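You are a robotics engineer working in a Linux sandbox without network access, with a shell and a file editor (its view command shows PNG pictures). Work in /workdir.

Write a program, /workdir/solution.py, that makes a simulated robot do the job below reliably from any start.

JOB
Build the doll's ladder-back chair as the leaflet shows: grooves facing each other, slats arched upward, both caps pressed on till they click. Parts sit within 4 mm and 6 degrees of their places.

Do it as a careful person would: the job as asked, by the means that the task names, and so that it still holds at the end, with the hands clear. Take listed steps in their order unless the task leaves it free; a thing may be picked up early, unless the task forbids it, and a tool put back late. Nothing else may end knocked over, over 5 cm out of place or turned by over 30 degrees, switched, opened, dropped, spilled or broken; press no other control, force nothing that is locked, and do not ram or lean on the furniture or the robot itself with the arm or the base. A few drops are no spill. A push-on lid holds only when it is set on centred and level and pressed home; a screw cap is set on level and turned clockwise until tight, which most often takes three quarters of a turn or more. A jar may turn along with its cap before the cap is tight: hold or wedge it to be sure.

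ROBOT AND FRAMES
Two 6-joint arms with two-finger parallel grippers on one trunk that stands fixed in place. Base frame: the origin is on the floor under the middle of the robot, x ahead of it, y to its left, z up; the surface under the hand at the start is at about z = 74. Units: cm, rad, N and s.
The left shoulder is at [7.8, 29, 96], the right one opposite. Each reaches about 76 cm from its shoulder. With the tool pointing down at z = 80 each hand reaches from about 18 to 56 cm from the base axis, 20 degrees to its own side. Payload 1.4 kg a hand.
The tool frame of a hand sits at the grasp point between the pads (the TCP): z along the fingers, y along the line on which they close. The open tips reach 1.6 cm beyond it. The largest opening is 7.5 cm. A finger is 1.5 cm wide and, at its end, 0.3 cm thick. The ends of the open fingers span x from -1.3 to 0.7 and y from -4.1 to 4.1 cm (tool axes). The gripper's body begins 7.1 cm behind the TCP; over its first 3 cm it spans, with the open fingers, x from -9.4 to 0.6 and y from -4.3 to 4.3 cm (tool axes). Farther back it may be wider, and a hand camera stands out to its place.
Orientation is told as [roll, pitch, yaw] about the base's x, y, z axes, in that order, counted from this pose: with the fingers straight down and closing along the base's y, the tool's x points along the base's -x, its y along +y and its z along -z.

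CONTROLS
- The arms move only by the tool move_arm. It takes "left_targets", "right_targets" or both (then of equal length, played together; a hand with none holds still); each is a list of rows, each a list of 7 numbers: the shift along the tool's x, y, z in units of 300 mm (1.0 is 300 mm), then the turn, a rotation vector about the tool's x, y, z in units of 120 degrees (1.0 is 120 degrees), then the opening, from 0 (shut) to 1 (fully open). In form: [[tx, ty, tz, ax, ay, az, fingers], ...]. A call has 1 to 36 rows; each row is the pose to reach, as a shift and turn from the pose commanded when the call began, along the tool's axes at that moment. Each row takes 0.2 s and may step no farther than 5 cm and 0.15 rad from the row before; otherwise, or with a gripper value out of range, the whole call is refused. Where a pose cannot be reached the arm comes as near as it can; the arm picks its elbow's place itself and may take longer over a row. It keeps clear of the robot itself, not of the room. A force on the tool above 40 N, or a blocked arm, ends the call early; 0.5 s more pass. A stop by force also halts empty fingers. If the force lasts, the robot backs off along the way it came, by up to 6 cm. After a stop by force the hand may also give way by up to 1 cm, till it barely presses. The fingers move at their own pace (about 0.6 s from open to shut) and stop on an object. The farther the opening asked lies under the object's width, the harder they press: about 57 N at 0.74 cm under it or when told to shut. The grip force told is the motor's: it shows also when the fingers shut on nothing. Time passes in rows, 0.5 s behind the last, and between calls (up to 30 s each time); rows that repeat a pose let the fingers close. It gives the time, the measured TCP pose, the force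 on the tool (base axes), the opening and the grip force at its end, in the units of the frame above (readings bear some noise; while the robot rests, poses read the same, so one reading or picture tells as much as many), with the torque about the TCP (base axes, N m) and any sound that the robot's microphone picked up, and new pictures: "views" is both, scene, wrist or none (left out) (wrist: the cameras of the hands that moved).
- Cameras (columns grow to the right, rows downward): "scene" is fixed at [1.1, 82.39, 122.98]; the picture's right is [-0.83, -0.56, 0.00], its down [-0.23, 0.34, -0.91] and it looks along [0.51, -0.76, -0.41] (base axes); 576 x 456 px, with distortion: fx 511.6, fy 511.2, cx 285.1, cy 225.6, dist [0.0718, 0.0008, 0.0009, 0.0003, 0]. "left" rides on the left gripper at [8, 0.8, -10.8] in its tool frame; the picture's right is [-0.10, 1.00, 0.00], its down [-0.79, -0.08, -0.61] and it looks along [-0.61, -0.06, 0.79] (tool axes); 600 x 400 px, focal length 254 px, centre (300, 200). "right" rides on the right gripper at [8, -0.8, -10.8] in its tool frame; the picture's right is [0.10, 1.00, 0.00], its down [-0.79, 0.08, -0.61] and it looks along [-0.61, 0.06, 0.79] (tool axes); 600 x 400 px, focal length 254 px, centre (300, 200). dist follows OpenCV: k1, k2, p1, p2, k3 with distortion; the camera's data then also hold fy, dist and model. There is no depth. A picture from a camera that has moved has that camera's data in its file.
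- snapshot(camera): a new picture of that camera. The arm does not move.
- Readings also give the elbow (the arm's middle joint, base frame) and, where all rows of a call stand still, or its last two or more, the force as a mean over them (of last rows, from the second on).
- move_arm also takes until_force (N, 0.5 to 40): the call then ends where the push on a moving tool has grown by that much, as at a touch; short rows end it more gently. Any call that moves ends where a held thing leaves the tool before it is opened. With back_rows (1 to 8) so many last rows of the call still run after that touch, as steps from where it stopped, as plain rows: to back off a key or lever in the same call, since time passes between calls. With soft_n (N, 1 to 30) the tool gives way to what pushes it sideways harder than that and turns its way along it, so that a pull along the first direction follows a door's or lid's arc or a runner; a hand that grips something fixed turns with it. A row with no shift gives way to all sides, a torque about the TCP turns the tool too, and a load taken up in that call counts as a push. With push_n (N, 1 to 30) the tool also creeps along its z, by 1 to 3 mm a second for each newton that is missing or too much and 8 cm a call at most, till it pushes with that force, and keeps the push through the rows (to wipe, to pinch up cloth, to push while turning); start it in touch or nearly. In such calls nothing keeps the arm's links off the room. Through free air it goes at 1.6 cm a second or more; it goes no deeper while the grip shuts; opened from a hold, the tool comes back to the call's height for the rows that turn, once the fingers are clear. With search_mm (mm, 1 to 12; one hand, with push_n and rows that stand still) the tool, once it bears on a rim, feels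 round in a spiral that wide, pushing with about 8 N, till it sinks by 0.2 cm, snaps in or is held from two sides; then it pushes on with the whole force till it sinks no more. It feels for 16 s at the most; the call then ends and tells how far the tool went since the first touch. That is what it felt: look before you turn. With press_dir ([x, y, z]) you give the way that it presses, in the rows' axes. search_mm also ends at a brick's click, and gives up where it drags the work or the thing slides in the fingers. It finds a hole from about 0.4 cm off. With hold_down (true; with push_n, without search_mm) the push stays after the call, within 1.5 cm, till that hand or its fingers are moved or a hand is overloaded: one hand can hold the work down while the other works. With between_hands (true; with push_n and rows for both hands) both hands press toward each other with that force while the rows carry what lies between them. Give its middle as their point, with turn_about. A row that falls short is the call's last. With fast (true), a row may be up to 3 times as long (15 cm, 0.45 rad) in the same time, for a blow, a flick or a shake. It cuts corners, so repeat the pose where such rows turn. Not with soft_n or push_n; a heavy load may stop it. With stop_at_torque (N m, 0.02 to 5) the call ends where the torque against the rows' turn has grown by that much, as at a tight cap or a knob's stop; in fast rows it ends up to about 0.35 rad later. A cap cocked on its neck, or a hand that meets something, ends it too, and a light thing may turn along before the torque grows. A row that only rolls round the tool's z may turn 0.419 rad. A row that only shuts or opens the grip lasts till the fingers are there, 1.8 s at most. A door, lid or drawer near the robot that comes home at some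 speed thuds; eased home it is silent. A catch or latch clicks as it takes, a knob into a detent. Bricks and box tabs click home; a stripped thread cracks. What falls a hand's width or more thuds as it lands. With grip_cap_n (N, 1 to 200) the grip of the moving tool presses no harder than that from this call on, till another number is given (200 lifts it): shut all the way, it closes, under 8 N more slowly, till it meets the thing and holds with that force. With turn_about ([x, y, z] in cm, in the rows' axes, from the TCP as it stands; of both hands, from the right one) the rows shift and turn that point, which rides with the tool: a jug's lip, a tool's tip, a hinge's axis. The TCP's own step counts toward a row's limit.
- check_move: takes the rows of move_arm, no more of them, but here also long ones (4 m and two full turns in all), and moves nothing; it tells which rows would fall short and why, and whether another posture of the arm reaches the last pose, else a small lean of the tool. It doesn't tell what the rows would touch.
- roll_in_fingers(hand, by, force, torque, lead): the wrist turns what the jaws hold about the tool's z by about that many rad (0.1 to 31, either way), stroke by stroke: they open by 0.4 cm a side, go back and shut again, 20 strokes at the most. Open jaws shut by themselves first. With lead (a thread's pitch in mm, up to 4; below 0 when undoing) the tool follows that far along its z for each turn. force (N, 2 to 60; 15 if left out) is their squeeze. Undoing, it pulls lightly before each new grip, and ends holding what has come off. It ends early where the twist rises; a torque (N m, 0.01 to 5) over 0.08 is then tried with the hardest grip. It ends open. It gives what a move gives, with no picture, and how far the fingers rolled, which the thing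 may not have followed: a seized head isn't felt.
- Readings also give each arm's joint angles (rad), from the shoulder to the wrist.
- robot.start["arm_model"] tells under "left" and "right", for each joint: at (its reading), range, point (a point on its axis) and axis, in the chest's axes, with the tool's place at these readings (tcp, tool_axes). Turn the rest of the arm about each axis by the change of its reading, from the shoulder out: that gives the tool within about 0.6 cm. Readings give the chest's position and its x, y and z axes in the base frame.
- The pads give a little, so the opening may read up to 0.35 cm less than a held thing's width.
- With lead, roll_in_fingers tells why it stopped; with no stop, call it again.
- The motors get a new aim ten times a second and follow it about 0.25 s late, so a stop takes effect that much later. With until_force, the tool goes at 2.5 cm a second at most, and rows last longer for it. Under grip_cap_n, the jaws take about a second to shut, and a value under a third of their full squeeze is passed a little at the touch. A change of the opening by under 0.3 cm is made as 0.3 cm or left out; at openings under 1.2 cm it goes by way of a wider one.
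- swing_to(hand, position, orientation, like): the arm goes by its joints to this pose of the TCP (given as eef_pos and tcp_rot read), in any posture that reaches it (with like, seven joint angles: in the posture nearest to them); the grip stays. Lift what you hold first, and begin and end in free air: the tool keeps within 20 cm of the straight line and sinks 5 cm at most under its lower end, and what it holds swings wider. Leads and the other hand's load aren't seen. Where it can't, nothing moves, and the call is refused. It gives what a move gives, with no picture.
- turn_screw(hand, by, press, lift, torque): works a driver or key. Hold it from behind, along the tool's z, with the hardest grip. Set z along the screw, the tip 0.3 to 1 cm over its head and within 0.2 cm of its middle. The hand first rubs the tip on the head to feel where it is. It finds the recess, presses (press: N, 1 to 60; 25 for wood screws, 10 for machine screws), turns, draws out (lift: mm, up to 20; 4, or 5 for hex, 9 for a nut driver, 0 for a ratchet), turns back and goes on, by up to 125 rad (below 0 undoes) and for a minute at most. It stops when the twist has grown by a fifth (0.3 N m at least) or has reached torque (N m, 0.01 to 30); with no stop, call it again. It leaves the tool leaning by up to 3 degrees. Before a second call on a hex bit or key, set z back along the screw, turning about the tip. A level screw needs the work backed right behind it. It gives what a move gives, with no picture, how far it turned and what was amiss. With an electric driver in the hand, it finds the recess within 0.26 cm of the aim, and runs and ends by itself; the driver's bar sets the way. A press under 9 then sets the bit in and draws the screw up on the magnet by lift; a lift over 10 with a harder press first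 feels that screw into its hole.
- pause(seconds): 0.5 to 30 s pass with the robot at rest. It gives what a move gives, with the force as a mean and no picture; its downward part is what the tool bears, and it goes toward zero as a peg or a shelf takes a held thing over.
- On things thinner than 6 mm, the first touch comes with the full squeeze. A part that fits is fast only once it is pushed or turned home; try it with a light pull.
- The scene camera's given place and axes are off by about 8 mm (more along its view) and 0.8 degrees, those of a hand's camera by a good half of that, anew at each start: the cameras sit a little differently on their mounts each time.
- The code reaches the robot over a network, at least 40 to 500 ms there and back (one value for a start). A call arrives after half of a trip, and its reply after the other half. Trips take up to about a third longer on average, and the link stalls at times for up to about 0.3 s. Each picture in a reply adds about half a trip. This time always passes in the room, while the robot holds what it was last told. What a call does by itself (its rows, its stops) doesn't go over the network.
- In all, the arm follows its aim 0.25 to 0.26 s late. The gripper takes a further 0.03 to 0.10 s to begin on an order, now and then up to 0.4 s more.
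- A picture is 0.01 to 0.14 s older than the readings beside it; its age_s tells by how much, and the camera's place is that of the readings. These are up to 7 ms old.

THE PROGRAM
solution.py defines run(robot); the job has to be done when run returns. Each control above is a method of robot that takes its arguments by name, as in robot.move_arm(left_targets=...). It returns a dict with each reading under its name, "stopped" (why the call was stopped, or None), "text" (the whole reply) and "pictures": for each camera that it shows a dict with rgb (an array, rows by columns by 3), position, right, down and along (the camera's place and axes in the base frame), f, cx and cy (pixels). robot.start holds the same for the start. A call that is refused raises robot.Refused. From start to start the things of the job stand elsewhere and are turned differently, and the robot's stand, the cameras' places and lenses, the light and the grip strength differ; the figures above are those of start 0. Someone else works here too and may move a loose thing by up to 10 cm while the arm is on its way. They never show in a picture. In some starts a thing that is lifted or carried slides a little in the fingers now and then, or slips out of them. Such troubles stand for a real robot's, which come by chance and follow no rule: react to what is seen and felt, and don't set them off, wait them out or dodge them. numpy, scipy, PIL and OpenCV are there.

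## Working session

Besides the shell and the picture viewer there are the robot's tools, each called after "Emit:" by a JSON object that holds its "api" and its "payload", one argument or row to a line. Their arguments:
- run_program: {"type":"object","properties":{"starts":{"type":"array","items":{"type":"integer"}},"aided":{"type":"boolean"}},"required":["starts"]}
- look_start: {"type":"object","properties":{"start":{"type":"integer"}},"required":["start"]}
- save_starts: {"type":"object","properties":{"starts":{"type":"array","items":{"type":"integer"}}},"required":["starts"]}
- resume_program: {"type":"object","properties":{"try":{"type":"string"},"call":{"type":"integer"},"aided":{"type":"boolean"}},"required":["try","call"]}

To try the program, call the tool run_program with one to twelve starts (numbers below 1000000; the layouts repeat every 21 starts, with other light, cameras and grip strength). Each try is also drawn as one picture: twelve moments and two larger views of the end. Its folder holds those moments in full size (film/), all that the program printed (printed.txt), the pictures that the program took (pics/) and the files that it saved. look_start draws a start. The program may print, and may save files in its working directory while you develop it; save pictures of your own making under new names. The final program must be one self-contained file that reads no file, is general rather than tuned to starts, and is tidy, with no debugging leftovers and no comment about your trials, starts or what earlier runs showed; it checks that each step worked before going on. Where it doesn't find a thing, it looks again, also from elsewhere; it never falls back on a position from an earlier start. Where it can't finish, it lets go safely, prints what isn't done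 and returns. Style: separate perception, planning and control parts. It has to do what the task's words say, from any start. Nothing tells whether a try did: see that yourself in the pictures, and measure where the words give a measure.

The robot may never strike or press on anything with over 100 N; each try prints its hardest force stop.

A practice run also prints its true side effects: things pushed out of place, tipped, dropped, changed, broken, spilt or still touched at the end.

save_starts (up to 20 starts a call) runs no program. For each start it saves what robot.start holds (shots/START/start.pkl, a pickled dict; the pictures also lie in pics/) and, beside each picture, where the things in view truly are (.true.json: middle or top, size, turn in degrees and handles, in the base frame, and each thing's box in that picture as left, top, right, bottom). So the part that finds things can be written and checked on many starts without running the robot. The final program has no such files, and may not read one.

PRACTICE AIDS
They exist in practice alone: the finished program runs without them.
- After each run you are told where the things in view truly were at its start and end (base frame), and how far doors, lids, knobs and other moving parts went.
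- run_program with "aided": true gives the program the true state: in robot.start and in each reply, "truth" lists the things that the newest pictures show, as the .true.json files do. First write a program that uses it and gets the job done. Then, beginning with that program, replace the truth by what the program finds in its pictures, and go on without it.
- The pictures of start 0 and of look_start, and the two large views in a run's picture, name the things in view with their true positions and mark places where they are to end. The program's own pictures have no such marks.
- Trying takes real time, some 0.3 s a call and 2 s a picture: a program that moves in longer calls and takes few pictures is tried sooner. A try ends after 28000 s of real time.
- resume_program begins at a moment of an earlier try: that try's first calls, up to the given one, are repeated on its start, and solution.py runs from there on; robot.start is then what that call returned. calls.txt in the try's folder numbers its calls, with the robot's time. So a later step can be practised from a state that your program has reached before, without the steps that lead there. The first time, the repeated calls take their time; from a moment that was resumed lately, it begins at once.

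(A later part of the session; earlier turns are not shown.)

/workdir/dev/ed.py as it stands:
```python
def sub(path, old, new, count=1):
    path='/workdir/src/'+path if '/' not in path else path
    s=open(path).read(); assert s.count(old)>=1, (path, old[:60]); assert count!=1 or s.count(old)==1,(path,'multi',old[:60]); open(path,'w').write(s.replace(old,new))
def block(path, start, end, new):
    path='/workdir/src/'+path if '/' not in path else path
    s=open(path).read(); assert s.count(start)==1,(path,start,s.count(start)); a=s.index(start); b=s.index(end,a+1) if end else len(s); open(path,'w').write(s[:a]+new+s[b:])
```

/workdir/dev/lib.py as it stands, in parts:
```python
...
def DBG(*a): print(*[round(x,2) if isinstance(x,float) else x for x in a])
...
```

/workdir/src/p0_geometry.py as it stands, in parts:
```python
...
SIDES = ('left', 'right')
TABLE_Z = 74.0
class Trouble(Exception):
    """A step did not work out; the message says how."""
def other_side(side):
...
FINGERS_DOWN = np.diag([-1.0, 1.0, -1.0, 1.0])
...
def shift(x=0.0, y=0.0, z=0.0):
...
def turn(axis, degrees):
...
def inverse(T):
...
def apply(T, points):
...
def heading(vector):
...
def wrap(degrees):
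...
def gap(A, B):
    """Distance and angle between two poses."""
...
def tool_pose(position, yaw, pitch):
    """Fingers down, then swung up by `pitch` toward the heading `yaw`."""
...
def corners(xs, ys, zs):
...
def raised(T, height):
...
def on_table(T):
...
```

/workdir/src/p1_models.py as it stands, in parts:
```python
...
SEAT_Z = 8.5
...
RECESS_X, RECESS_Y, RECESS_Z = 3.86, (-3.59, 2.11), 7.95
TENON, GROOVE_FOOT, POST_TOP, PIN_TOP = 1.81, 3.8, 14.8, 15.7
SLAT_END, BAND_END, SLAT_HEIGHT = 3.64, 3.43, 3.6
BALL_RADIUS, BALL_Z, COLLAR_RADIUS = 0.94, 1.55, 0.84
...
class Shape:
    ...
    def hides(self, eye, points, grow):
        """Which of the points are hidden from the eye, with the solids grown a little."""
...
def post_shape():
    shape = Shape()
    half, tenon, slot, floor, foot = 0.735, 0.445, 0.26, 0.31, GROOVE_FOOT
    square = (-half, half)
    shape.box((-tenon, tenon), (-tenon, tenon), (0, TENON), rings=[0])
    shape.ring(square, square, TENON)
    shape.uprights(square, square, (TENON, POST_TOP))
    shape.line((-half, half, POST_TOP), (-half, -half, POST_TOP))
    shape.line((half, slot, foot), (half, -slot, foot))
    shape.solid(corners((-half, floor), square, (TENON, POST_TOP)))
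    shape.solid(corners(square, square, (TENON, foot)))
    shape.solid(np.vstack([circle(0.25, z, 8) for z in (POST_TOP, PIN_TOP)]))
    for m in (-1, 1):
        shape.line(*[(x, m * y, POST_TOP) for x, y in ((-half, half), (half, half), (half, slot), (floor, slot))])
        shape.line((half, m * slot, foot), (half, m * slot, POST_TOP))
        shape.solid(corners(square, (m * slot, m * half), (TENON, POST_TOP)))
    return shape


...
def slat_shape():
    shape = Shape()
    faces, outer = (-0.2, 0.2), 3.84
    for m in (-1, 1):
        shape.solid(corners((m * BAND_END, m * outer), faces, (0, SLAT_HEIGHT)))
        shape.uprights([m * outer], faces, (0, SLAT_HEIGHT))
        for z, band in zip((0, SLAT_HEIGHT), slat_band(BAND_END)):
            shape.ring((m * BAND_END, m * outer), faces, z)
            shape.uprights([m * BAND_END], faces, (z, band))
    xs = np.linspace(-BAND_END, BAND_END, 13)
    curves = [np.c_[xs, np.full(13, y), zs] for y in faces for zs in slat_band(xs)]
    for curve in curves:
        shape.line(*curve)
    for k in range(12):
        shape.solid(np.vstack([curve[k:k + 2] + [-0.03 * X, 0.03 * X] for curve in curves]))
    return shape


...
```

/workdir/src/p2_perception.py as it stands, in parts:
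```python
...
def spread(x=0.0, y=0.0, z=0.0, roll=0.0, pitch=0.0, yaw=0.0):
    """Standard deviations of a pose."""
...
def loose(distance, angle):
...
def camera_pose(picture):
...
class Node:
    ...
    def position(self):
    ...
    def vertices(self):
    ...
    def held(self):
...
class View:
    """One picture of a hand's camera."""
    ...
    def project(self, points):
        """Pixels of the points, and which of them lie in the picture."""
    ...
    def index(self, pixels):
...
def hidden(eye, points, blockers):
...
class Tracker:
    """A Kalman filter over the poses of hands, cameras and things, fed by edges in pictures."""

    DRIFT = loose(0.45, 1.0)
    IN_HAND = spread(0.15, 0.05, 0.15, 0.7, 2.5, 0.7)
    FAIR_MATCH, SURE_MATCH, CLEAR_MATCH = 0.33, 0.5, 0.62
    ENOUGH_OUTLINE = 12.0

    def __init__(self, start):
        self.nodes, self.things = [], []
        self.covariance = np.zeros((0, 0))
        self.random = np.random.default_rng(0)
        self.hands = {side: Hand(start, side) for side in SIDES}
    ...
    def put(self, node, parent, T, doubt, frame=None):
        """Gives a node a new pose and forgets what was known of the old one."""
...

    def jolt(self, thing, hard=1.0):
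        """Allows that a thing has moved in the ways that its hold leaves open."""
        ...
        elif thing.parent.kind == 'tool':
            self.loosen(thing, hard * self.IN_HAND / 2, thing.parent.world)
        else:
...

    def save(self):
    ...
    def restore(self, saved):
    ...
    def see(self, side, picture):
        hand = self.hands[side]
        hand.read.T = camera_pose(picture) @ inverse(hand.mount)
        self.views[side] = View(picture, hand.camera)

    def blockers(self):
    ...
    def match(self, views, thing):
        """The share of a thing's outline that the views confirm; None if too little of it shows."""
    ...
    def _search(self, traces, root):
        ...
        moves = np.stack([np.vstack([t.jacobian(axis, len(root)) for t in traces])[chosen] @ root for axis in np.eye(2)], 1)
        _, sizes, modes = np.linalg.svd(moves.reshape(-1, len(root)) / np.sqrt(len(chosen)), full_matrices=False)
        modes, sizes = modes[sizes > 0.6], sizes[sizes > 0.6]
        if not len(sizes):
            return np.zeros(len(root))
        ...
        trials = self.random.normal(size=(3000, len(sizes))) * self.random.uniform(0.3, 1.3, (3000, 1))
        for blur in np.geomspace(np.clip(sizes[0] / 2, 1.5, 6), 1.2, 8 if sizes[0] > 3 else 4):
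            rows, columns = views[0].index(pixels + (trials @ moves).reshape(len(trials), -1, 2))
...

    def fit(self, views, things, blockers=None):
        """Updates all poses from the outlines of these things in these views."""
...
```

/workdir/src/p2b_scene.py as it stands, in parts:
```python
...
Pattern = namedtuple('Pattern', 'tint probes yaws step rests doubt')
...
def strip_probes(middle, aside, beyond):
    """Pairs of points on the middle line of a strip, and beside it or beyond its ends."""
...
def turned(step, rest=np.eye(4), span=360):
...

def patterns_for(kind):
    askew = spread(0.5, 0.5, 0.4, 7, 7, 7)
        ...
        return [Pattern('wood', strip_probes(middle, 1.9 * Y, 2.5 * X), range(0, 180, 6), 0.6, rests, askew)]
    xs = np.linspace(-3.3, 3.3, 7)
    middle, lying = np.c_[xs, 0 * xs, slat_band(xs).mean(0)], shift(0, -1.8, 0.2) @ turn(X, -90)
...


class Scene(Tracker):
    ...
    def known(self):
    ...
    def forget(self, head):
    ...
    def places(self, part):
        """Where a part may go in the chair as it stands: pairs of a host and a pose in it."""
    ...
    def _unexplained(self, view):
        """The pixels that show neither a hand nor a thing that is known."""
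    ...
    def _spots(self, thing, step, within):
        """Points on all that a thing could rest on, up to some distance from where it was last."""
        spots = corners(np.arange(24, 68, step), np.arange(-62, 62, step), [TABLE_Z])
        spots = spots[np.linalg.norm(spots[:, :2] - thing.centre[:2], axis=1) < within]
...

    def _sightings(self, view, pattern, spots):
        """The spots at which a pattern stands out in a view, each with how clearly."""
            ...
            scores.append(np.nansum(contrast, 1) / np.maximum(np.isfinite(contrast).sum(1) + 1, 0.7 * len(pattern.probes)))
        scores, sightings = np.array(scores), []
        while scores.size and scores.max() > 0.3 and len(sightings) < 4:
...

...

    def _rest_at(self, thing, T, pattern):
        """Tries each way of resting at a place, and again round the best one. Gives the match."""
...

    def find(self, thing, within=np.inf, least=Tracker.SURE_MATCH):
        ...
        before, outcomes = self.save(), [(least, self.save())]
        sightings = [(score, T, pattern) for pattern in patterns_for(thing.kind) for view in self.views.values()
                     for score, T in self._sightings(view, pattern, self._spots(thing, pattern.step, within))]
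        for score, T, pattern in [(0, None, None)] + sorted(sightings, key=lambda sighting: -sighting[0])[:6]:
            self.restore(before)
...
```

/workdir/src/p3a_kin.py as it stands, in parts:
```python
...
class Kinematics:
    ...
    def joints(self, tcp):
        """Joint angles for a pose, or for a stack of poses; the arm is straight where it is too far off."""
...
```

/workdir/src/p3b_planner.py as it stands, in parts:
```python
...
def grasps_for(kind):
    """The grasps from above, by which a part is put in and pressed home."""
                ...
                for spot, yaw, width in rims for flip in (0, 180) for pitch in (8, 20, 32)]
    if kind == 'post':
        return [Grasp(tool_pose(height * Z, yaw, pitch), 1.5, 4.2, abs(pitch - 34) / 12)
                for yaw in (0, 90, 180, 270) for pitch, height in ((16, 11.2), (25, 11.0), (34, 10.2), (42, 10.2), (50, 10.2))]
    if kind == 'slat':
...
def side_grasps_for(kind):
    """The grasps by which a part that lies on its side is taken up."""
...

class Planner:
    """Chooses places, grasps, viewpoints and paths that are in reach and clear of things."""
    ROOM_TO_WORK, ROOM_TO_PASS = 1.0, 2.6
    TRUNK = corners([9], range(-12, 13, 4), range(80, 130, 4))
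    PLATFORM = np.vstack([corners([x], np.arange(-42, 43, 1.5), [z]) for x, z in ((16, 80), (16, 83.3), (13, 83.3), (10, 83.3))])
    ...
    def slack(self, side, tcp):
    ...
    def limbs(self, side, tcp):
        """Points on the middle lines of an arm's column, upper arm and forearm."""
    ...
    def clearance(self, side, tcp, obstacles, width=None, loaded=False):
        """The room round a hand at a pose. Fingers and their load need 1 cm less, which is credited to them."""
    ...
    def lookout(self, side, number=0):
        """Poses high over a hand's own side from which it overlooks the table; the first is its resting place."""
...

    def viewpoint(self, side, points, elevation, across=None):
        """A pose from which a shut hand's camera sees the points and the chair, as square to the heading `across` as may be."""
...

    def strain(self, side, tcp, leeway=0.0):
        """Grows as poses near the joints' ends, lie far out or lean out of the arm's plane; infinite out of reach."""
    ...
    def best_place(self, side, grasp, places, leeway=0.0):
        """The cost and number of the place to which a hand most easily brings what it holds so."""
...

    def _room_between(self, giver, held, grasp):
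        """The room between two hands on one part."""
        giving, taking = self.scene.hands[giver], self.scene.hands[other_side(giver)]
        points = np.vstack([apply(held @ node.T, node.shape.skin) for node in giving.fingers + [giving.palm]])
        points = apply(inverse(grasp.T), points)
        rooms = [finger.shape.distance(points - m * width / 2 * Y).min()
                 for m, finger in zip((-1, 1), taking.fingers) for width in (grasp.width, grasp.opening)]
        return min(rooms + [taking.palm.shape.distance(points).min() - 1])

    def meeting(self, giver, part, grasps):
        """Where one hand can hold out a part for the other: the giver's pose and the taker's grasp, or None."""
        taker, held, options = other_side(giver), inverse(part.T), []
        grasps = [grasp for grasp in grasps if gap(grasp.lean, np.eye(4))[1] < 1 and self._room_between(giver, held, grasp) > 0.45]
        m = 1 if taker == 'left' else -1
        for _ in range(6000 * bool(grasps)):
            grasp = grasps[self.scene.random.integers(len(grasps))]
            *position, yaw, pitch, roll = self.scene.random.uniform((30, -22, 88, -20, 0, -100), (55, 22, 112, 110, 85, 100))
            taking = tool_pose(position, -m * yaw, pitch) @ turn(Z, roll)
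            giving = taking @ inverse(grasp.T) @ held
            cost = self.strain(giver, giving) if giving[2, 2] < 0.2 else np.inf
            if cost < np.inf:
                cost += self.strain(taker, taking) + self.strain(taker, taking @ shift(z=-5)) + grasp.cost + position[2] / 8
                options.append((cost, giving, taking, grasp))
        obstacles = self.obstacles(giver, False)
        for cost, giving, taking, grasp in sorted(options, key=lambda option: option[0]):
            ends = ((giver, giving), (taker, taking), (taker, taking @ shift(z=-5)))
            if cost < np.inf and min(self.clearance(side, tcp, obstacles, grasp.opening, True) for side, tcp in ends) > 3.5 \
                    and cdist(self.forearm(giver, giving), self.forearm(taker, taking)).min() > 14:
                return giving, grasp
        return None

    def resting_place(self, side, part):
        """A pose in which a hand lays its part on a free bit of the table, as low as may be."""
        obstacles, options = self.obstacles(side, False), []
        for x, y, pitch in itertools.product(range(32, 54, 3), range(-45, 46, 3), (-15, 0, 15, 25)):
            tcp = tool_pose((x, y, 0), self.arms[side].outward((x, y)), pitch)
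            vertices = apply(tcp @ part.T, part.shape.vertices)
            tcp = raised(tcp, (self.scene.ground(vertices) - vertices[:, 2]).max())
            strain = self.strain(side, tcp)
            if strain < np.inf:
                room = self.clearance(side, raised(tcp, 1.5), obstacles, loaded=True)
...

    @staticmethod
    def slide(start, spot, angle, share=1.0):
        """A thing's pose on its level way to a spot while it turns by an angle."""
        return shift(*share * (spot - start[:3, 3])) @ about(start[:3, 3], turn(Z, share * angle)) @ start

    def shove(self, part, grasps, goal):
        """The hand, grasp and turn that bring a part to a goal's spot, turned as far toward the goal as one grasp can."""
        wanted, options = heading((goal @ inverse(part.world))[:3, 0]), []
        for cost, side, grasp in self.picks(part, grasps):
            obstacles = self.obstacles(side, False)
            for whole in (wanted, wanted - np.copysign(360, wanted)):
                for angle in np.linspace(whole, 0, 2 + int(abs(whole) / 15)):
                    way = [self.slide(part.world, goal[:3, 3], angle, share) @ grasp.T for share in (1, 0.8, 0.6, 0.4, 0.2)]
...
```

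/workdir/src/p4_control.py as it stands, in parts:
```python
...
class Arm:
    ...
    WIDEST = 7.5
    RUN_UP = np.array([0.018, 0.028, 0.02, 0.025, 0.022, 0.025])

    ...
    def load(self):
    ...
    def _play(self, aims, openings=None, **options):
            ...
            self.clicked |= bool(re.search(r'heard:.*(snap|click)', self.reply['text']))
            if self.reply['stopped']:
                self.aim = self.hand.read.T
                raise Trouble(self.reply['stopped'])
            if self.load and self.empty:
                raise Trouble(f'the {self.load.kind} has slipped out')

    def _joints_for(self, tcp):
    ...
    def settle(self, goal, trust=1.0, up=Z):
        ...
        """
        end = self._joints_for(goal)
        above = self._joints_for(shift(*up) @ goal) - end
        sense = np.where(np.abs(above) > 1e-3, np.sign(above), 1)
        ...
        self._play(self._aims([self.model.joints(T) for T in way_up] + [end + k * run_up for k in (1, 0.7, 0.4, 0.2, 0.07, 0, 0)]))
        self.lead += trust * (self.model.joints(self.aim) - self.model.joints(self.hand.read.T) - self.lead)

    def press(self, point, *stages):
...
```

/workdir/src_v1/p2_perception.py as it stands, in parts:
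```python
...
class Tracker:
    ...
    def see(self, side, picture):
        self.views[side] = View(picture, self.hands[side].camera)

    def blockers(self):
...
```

```bash
cd /workdir/dev && export OMP_NUM_THREADS=1 OPENBLAS_NUM_THREADS=1 && python - <<'E'
from ed import *
P='p3b_planner.py'
sub(P,"1.5, 4.2, abs(pitch - 34) / 12)\n                for yaw in (0, 90, 180, 270) for pitch, height in ((16, 11.2), (25, 11.0), (34, 10.2), (42, 10.2), (50, 10.2))]",
      "1.5, 4.2, abs(pitch - 34) / 12 + 4 * (yaw != 180))\n                for yaw in (0, 90, 180, 270) for pitch, height in ((25, 11.0), (34, 10.2), (42, 10.2), (50, 10.2))]")
block(P,'    def viewpoint(self','    def strain(self','''    def _out_of_view(self, side, tcp, points):
        """Which points the camera of a shut hand misses from a pose: those beside its picture or behind the hand."""
        hand, local = self.scene.hands[side], apply(inverse(tcp), points)
        x, y, depth = apply(inverse(hand.mount), local).T
        behind = [node.shape.hides(hand.mount[:3, 3], local, 0.3) for node in hand.fingers + [hand.palm]]
        return np.any(behind + [abs(x) > 1.1 * depth, abs(y) > 0.72 * depth], 0)

    def viewpoint(self, side, points, elevation, across=None):
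        """A pose from which a shut hand's camera sees the points and the chair, as square to the heading `across` as may be."""
        hand, target = self.scene.hands[side], np.mean(points, 0)
        obstacles, outward = self.obstacles(side), self.arms[side].outward(target)
        blockers = [node for node in self.scene.blockers() if node.parent is not hand.tcp]
        seat = apply(self.scene.frame.world, corners((-5, 0, 5), (-4, 4), [SEAT_Z]))
        options = []
        for bearing, dip, distance, aside, above in itertools.product(
                outward + np.arange(-75, 76, 12.5), elevation + np.array([-10, 0, 12]), (16, 19, 22, 26, 32), (-30, 0, 30), (-10, 2, 14, 26)):
            eye = target - distance * (turn(Z, bearing) @ turn(Y, dip))[:3, 0]
            tcp = tool_pose(eye, bearing + aside, 52 + above - dip) @ shift(*-hand.camera.T[:3, 3])
            cost = distance + abs(dip - elevation) / 5 + abs(bearing + aside - outward) / 25 + np.linalg.norm(eye - hand.camera.position) / 20
            options.append((cost + (0 if across is None else 14 * abs(np.cos(np.radians(bearing - across)))), eye, tcp))
        best, least = self.lookout(side), np.inf
        for cost, eye, tcp in sorted(options, key=lambda option: option[0]):
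            if cost < least and self.slack(side, tcp) > 0.05:
                missed = hidden(eye, points, blockers) | self._out_of_view(side, tcp, points)
                cost += 30 * missed.mean() + 10 * self._out_of_view(side, tcp, seat).mean()
                if cost < least and self.clearance(side, tcp, obstacles, 0.0) > 3.0:
                    best, least = tcp, cost
        if across is not None: eye = (best @ hand.mount)[:3, 3]; DBG('view', side, float(least), 'far %.0f off %.0f seat %.1f' % (np.linalg.norm(eye - target), wrap(2 * (heading(target - eye) - across - 90)) / 2, 1 - self._out_of_view(side, best, seat).mean()))  #DEV
        return best

    def site(self):
        """A free spot between the boards where both arms can work on the chair; where it stands, if that is nearly as good."""
        spots = corners(np.arange(33, 46, 0.5), np.arange(-12, 12.1, 0.5), [TABLE_Z])
        spots = np.vstack([spots, on_table(self.scene.frame.world)[:3, 3]])
        cost = np.linalg.norm(spots - self.BEST_SITE, axis=1) / 2
        for thing in self.scene.known():
            if self.scene.frame not in thing.lineage and not thing.held:
                room = thing.shape.distance(apply(inverse(thing.world), spots + 0.5 * Z))
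                cost += 15 * np.maximum(0, 8.5 - room) + (thing.kind != 'board') * 0.5 * np.maximum(0, 13 - room)
        return self.stance(spots[-1] if cost[-1] < cost.min() + 1.2 else spots[cost.argmin()])

    def stance(self, spot):
        """The chair's pose at a spot: its back nearly in line with the left arm, its front toward the right arm."""
        return shift(*spot[:2], TABLE_Z) @ turn(Z, self.arms['left'].outward(spot) - SKEW)

''')
sub(P,"    TRUNK = corners","    BEST_SITE = np.array([37.0, 1.0, TABLE_Z])\n    TRUNK = corners")
sub(P,"class Planner:","SKEW = 20\n\n\nclass Planner:")
block(P,'    def _room_between','    def resting_place','''    def _room_between(self, giver, held, grasp):
        """The room between two hands on one part."""
        giving, taking = self.scene.hands[giver], self.scene.hands[other_side(giver)]
        points = np.vstack([finger.shape.skin + m * held.width / 2 * Y for m, finger in zip((-1, 1), giving.fingers)] + [giving.palm.shape.skin])
        points = apply(inverse(grasp.T) @ held.T, points)
        rooms = [finger.shape.distance(points - m * width / 2 * Y).min()
                 for m, finger in zip((-1, 1), taking.fingers) for width in (grasp.width, grasp.opening)]
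        return min(rooms + [taking.palm.shape.distance(points).min() - 1])

    def _taking_poses(self, side, count=20000):
        """Many poses between the arms in which a hand could take a part over, and how awkward each is."""
        draws = self.scene.random.uniform((30, -25, 86, -20, -85, -100), (55, 25, 112, 110, 0, 100), (count, 6))
        angles, poses = draws[:, 3:] * (1 if side == 'right' else -1, 1, 1), np.tile(np.eye(4), (count, 1, 1))
        poses[:, :3, 3], poses[:, :3, :3] = draws[:, :3], Rotation.from_euler('ZYZ', angles, degrees=True).as_matrix()
        poses = poses @ FINGERS_DOWN
        over_chair = np.maximum(0, 16 - np.linalg.norm(draws[:, :2] - self.scene.frame.position[:2], axis=1))
        costs = self.strain(side, poses) + self.strain(side, poses @ shift(z=-5)) + draws[:, 2] / 8 + over_chair / 4
        return poses[costs < np.inf], costs[costs < np.inf]

    def meetings(self, giver, held, grasps):
        """Yields the giver's pose and the taker's grasp for each way of handing over a part held so, the easiest first."""
        taker, options = other_side(giver), []
        grasps = [grasp for grasp in grasps if gap(grasp.lean, np.eye(4))[1] < 1 and self._room_between(giver, held, grasp) > 0.45]
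        if not grasps:
            return
        (takings, strains), obstacles = self._taking_poses(taker), self.obstacles(giver, False)
        for grasp in grasps:
            givings = takings @ (inverse(grasp.T) @ held.T)
            costs = np.where(givings[:, 2, 2] < 0.2, self.strain(giver, givings) + strains + grasp.cost, np.inf)
            best = [k for k in np.argsort(costs)[:150] if costs[k] < np.inf]
            options.append((costs.min(), givings[best], takings[best], grasp))
        for _, givings, takings, grasp in sorted(options, key=lambda option: option[0]):
            for giving, taking in zip(givings, takings):
                ends = ((giver, giving), (taker, taking), (taker, taking @ shift(z=-5)))
                if all(self.clearance(side, tcp, obstacles, grasp.opening, True) > 3.5 for side, tcp in ends) \\
                        and cdist(self.limbs(giver, giving)[2], self.limbs(taker, taking)[2]).min() > 14:
                    yield giving, grasp
                    break

    def relay(self, part, holds, places):
        """Of some holds (hand and grasp), the first from which the fewest hand-overs lead to one of the places.

        Gives that hold and the first meeting, or None.
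        """
        useful = {side: [grasp._replace(cost=cost) for grasp in grasps_for(part.kind)
                         if (cost := self.best_place(side, grasp, places)[0]) < np.inf] for side in SIDES}

        def last_meeting(side, held):
            return next(self.meetings(side, held, useful[other_side(side)]), None)

        for hold in holds:
            if meeting := last_meeting(*hold):
                return hold, meeting
        for hold in holds:
            for meeting in self.meetings(*hold, grasps_for(part.kind) + side_grasps_for(part.kind)):
                if last_meeting(other_side(hold[0]), meeting[1]):
                    return hold, meeting
        return None

''')

# ---- perception
P='p2_perception.py'
sub(P,"""        hand = self.hands[side]
        hand.read.T = camera_pose(picture) @ inverse(hand.mount)
        self.views[side] = View(picture, hand.camera)
""","""        self.views[side] = View(picture, self.hands[side].camera)
""")
sub(P,"    IN_HAND = spread(0.15, 0.05, 0.15, 0.7, 2.5, 0.7)\n","")
sub(P,'''    def jolt(self, thing, hard=1.0):''','''    @staticmethod
    def play(thing):
        """How a held thing can shift in the fingers; where they press on two flat faces, only along these."""
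        flat_on = thing.kind in ('post', 'pad') or (thing.kind == 'slat' and abs(thing.T[1, 1]) > 0.9)
        return spread(x=0.15, z=0.15, pitch=2.5) if flat_on else spread(0.15, 0.05, 0.15, 0.7, 2.5, 0.7)

    def hold(self, thing, hand, T):
        """Notes that a hand has taken a thing."""
        self.put(thing, hand.tcp, T, loose(0.012, 0.15), hand.tcp.world)
        self.jolt(thing, 2)

    def jolt(self, thing, hard=1.0):''')
sub(P,"hard * self.IN_HAND / 2","hard * self.play(thing) / 2")
sub(P,"""        _, sizes, modes = np.linalg.svd(moves.reshape(-1, len(root)) / np.sqrt(len(chosen)), full_matrices=False)
        modes, sizes = modes[sizes > 0.6], sizes[sizes > 0.6]
""","""        squares, modes = np.linalg.eigh(np.tensordot(moves, moves, ((0, 1), (0, 1))) / len(chosen))
        modes, sizes = modes.T[squares > 0.36], np.sqrt(squares[squares > 0.36])
""")
sub(P,"np.clip(sizes[0] / 2, 1.5, 6), 1.2, 8 if sizes[0] > 3 else 4)","np.clip(sizes.max() / 2, 1.5, 6), 1.2, 8 if sizes.max() > 3 else 4)")

P='p2b_scene.py'
block(P,"    if kind == 'post':\n        lying","    xs = np.linspace(-3.3","""    if kind == 'post':
        return [post_pattern(slope, askew) for slope in (0, 12, 25, 38, 52)]
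""")
sub(P,"def patterns_for(kind):",'''def post_pattern(slope, doubt):
    """A post that lies, or leans on something, with either end down."""
    axis = shift(z=0.735 + 7 * np.sin(np.radians(slope))) @ turn(Y, 90 - slope)
    rests = [axis @ turn(X, flip) @ shift(z=-PIN_TOP / 2) @ roll for flip in (0, 180) for roll in turned(90)]
    probes = apply(axis, strip_probes(np.linspace(-6.5, 6.5, 8)[:, None] * Z, 1.9 * Y, 2.5 * Z))
    return Pattern('wood', probes, range(0, 360 if slope else 180, 6), 0.7, rests, doubt)


def patterns_for(kind):''')
block(P,"    def _sightings","        scores, sightings = np.array",'''    def _sightings(self, views, pattern, spots):
        """The spots at which a pattern stands out in the views, each with how clearly."""
        tints = {view: np.where(self._unexplained(view), view.tints[pattern.tint], np.nan) for view in views}

        def contrasts(view, points):
            pixels, shown = view.project(points)
            values = np.where(shown, tints[view][view.index(pixels)], np.nan)
            return np.tanh(1.5 * (values[..., 0] - values[..., 1]))

        scores = []
        for yaw in pattern.yaws:
            contrast = np.hstack([contrasts(view, spots[:, None, None] + apply(turn(Z, yaw), pattern.probes)) for view in views])
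            scores.append(np.nansum(contrast, 1) / np.maximum(np.isfinite(contrast).sum(1) + 1, 0.7 * len(pattern.probes)))
''')
sub(P,"np.arange(24, 68, step)","np.arange(26, 68, step)")
sub(P,"""        sightings = [(score, T, pattern) for pattern in patterns_for(thing.kind) for view in self.views.values()
                     for score, T in self._sightings(view, pattern, self._spots(thing, pattern.step, within))]
""","""        views = list(self.views.values())
        groups = [[view] for view in views] if thing.kind in ('board', 'frame') else [views]
        sightings = [(score, T, pattern) for pattern in patterns_for(thing.kind) for group in groups
                     for score, T in self._sightings(group, pattern, self._spots(thing, pattern.step, within))]
""")
sub(P,"    def _rest_at(self",'''    def gauge(self, part):
        """Finds how a part sits in the fingers, however far it may have slid down in them."""
        tool, before = part.parent, self.save()
        outcomes = []
        for drop in np.arange(0, self.overhang(part), 0.9):
            self.restore(before)
            part.T = inverse(tool.world) @ raised(part.world, -drop)
            self.jolt(part, 4)
            self.fit(self.views.values(), [part])
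            outcomes.append(((self.match(self.views.values(), part) or 0.0) + 0.04 * (drop == 0), -drop, self.save()))
        DBG('gauge', np.array([outcome[0] for outcome in outcomes]))
        self.restore(max(outcomes)[2] if max(outcomes)[0] > self.SURE_MATCH else before)

    @staticmethod
    def overhang(part):
        """How far a held part could slide down before it left the fingers."""
        return max(part.vertices[:, 2].max() - apply(part.parent.world, 1.6 * Z)[2], 0.5)

    def bite(self, slat):
        """How deep the ends of a slat reach into the grooves, at the least."""
        ends = apply(slat.world, [(m * SLAT_OUTER, 0, SLAT_HEIGHT / 2) for m in (-1, 1)])
        return min(POST_HALF - apply(inverse(post.world), ends)[:, 0].min() for post in self.posts)

    def _rest_at(self''')
P='p1_models.py'
sub(P,"SLAT_END, BAND_END, SLAT_HEIGHT = 3.64, 3.43, 3.6","SLAT_OUTER, BAND_END, SLAT_HEIGHT = 3.84, 3.43, 3.6")
sub(P,"TENON, GROOVE_FOOT, POST_TOP, PIN_TOP = 1.81,","POST_HALF, TENON, GROOVE_FOOT, POST_TOP, PIN_TOP = 0.735, 1.81,")
sub(P,"foot = 0.735, 0.445","foot = POST_HALF, 0.445")
sub(P,"(-0.2, 0.2), 3.84","(-0.2, 0.2), SLAT_OUTER")
sub('p2b_scene.py',"z=0.735 + 7","z=POST_HALF + 7")

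# ---- control
P='p4_control.py'
sub(P,"""            if self.reply['stopped']:
                self.aim = self.hand.read.T
                raise Trouble(self.reply['stopped'])
            if self.load and self.empty:
                raise Trouble(f'the {self.load.kind} has slipped out')
""","""            self._check()

    def _check(self):
        \"\"\"Raises a trouble if the last call ended early or the load is gone.\"\"\"
        fault = self.reply['stopped'] or ('out of reach' in self.reply['text']) * f'the {self.side} hand has fallen short'
        if fault:
            self.aim = self.hand.read.T
        if self.load and (self.empty or 'left the tool' in fault):
            fault = f'the {self.load.kind} has slipped out'
            self.scene.forget(self.load)
        if fault:
            raise Trouble(fault)
""")
sub(P,"""        self.lead += trust * (self.model.joints(self.aim) - self.model.joints(self.hand.read.T) - self.lead)
""","""        trail = self.model.joints(self.aim) - self.model.joints(self.hand.read.T)
        self.lead += trust * (np.clip(trail, -self.MOST_LEAD, self.MOST_LEAD) - self.lead)
""")
sub(P,"    RUN_UP =","    MOST_LEAD = 0.05\n    RUN_UP =")
sub(P,"""        end = self._joints_for(goal)
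        above =""","""        if np.linalg.norm(np.cross(goal[:3, 3] - self.tcp[:3, 3], up)) > 5:
            raise Trouble(f'the {self.side} hand is not where it should be')
        end = self._joints_for(goal)
        above =""")
E
cat > s6.py <<'E'
from lib import *
L=[]
for run in ('013_start7','013_start2','013_start1'):
    log=load(run)
    L+=[l['state']['arms'][h][2] for l in log if l['state'] for h in SIDES]
print(np.percentile(abs(np.array(L)),[50,99,100],axis=0)*1000)
E
python s6.py
```

```text
[[  4.32  10.73   5.35   5.96   5.53   5.92]
 [  7.7   96.    71.08  22.42  13.2   10.85]
 [ 14.05 157.18 114.9   84.11  18.99  15.18]]
```

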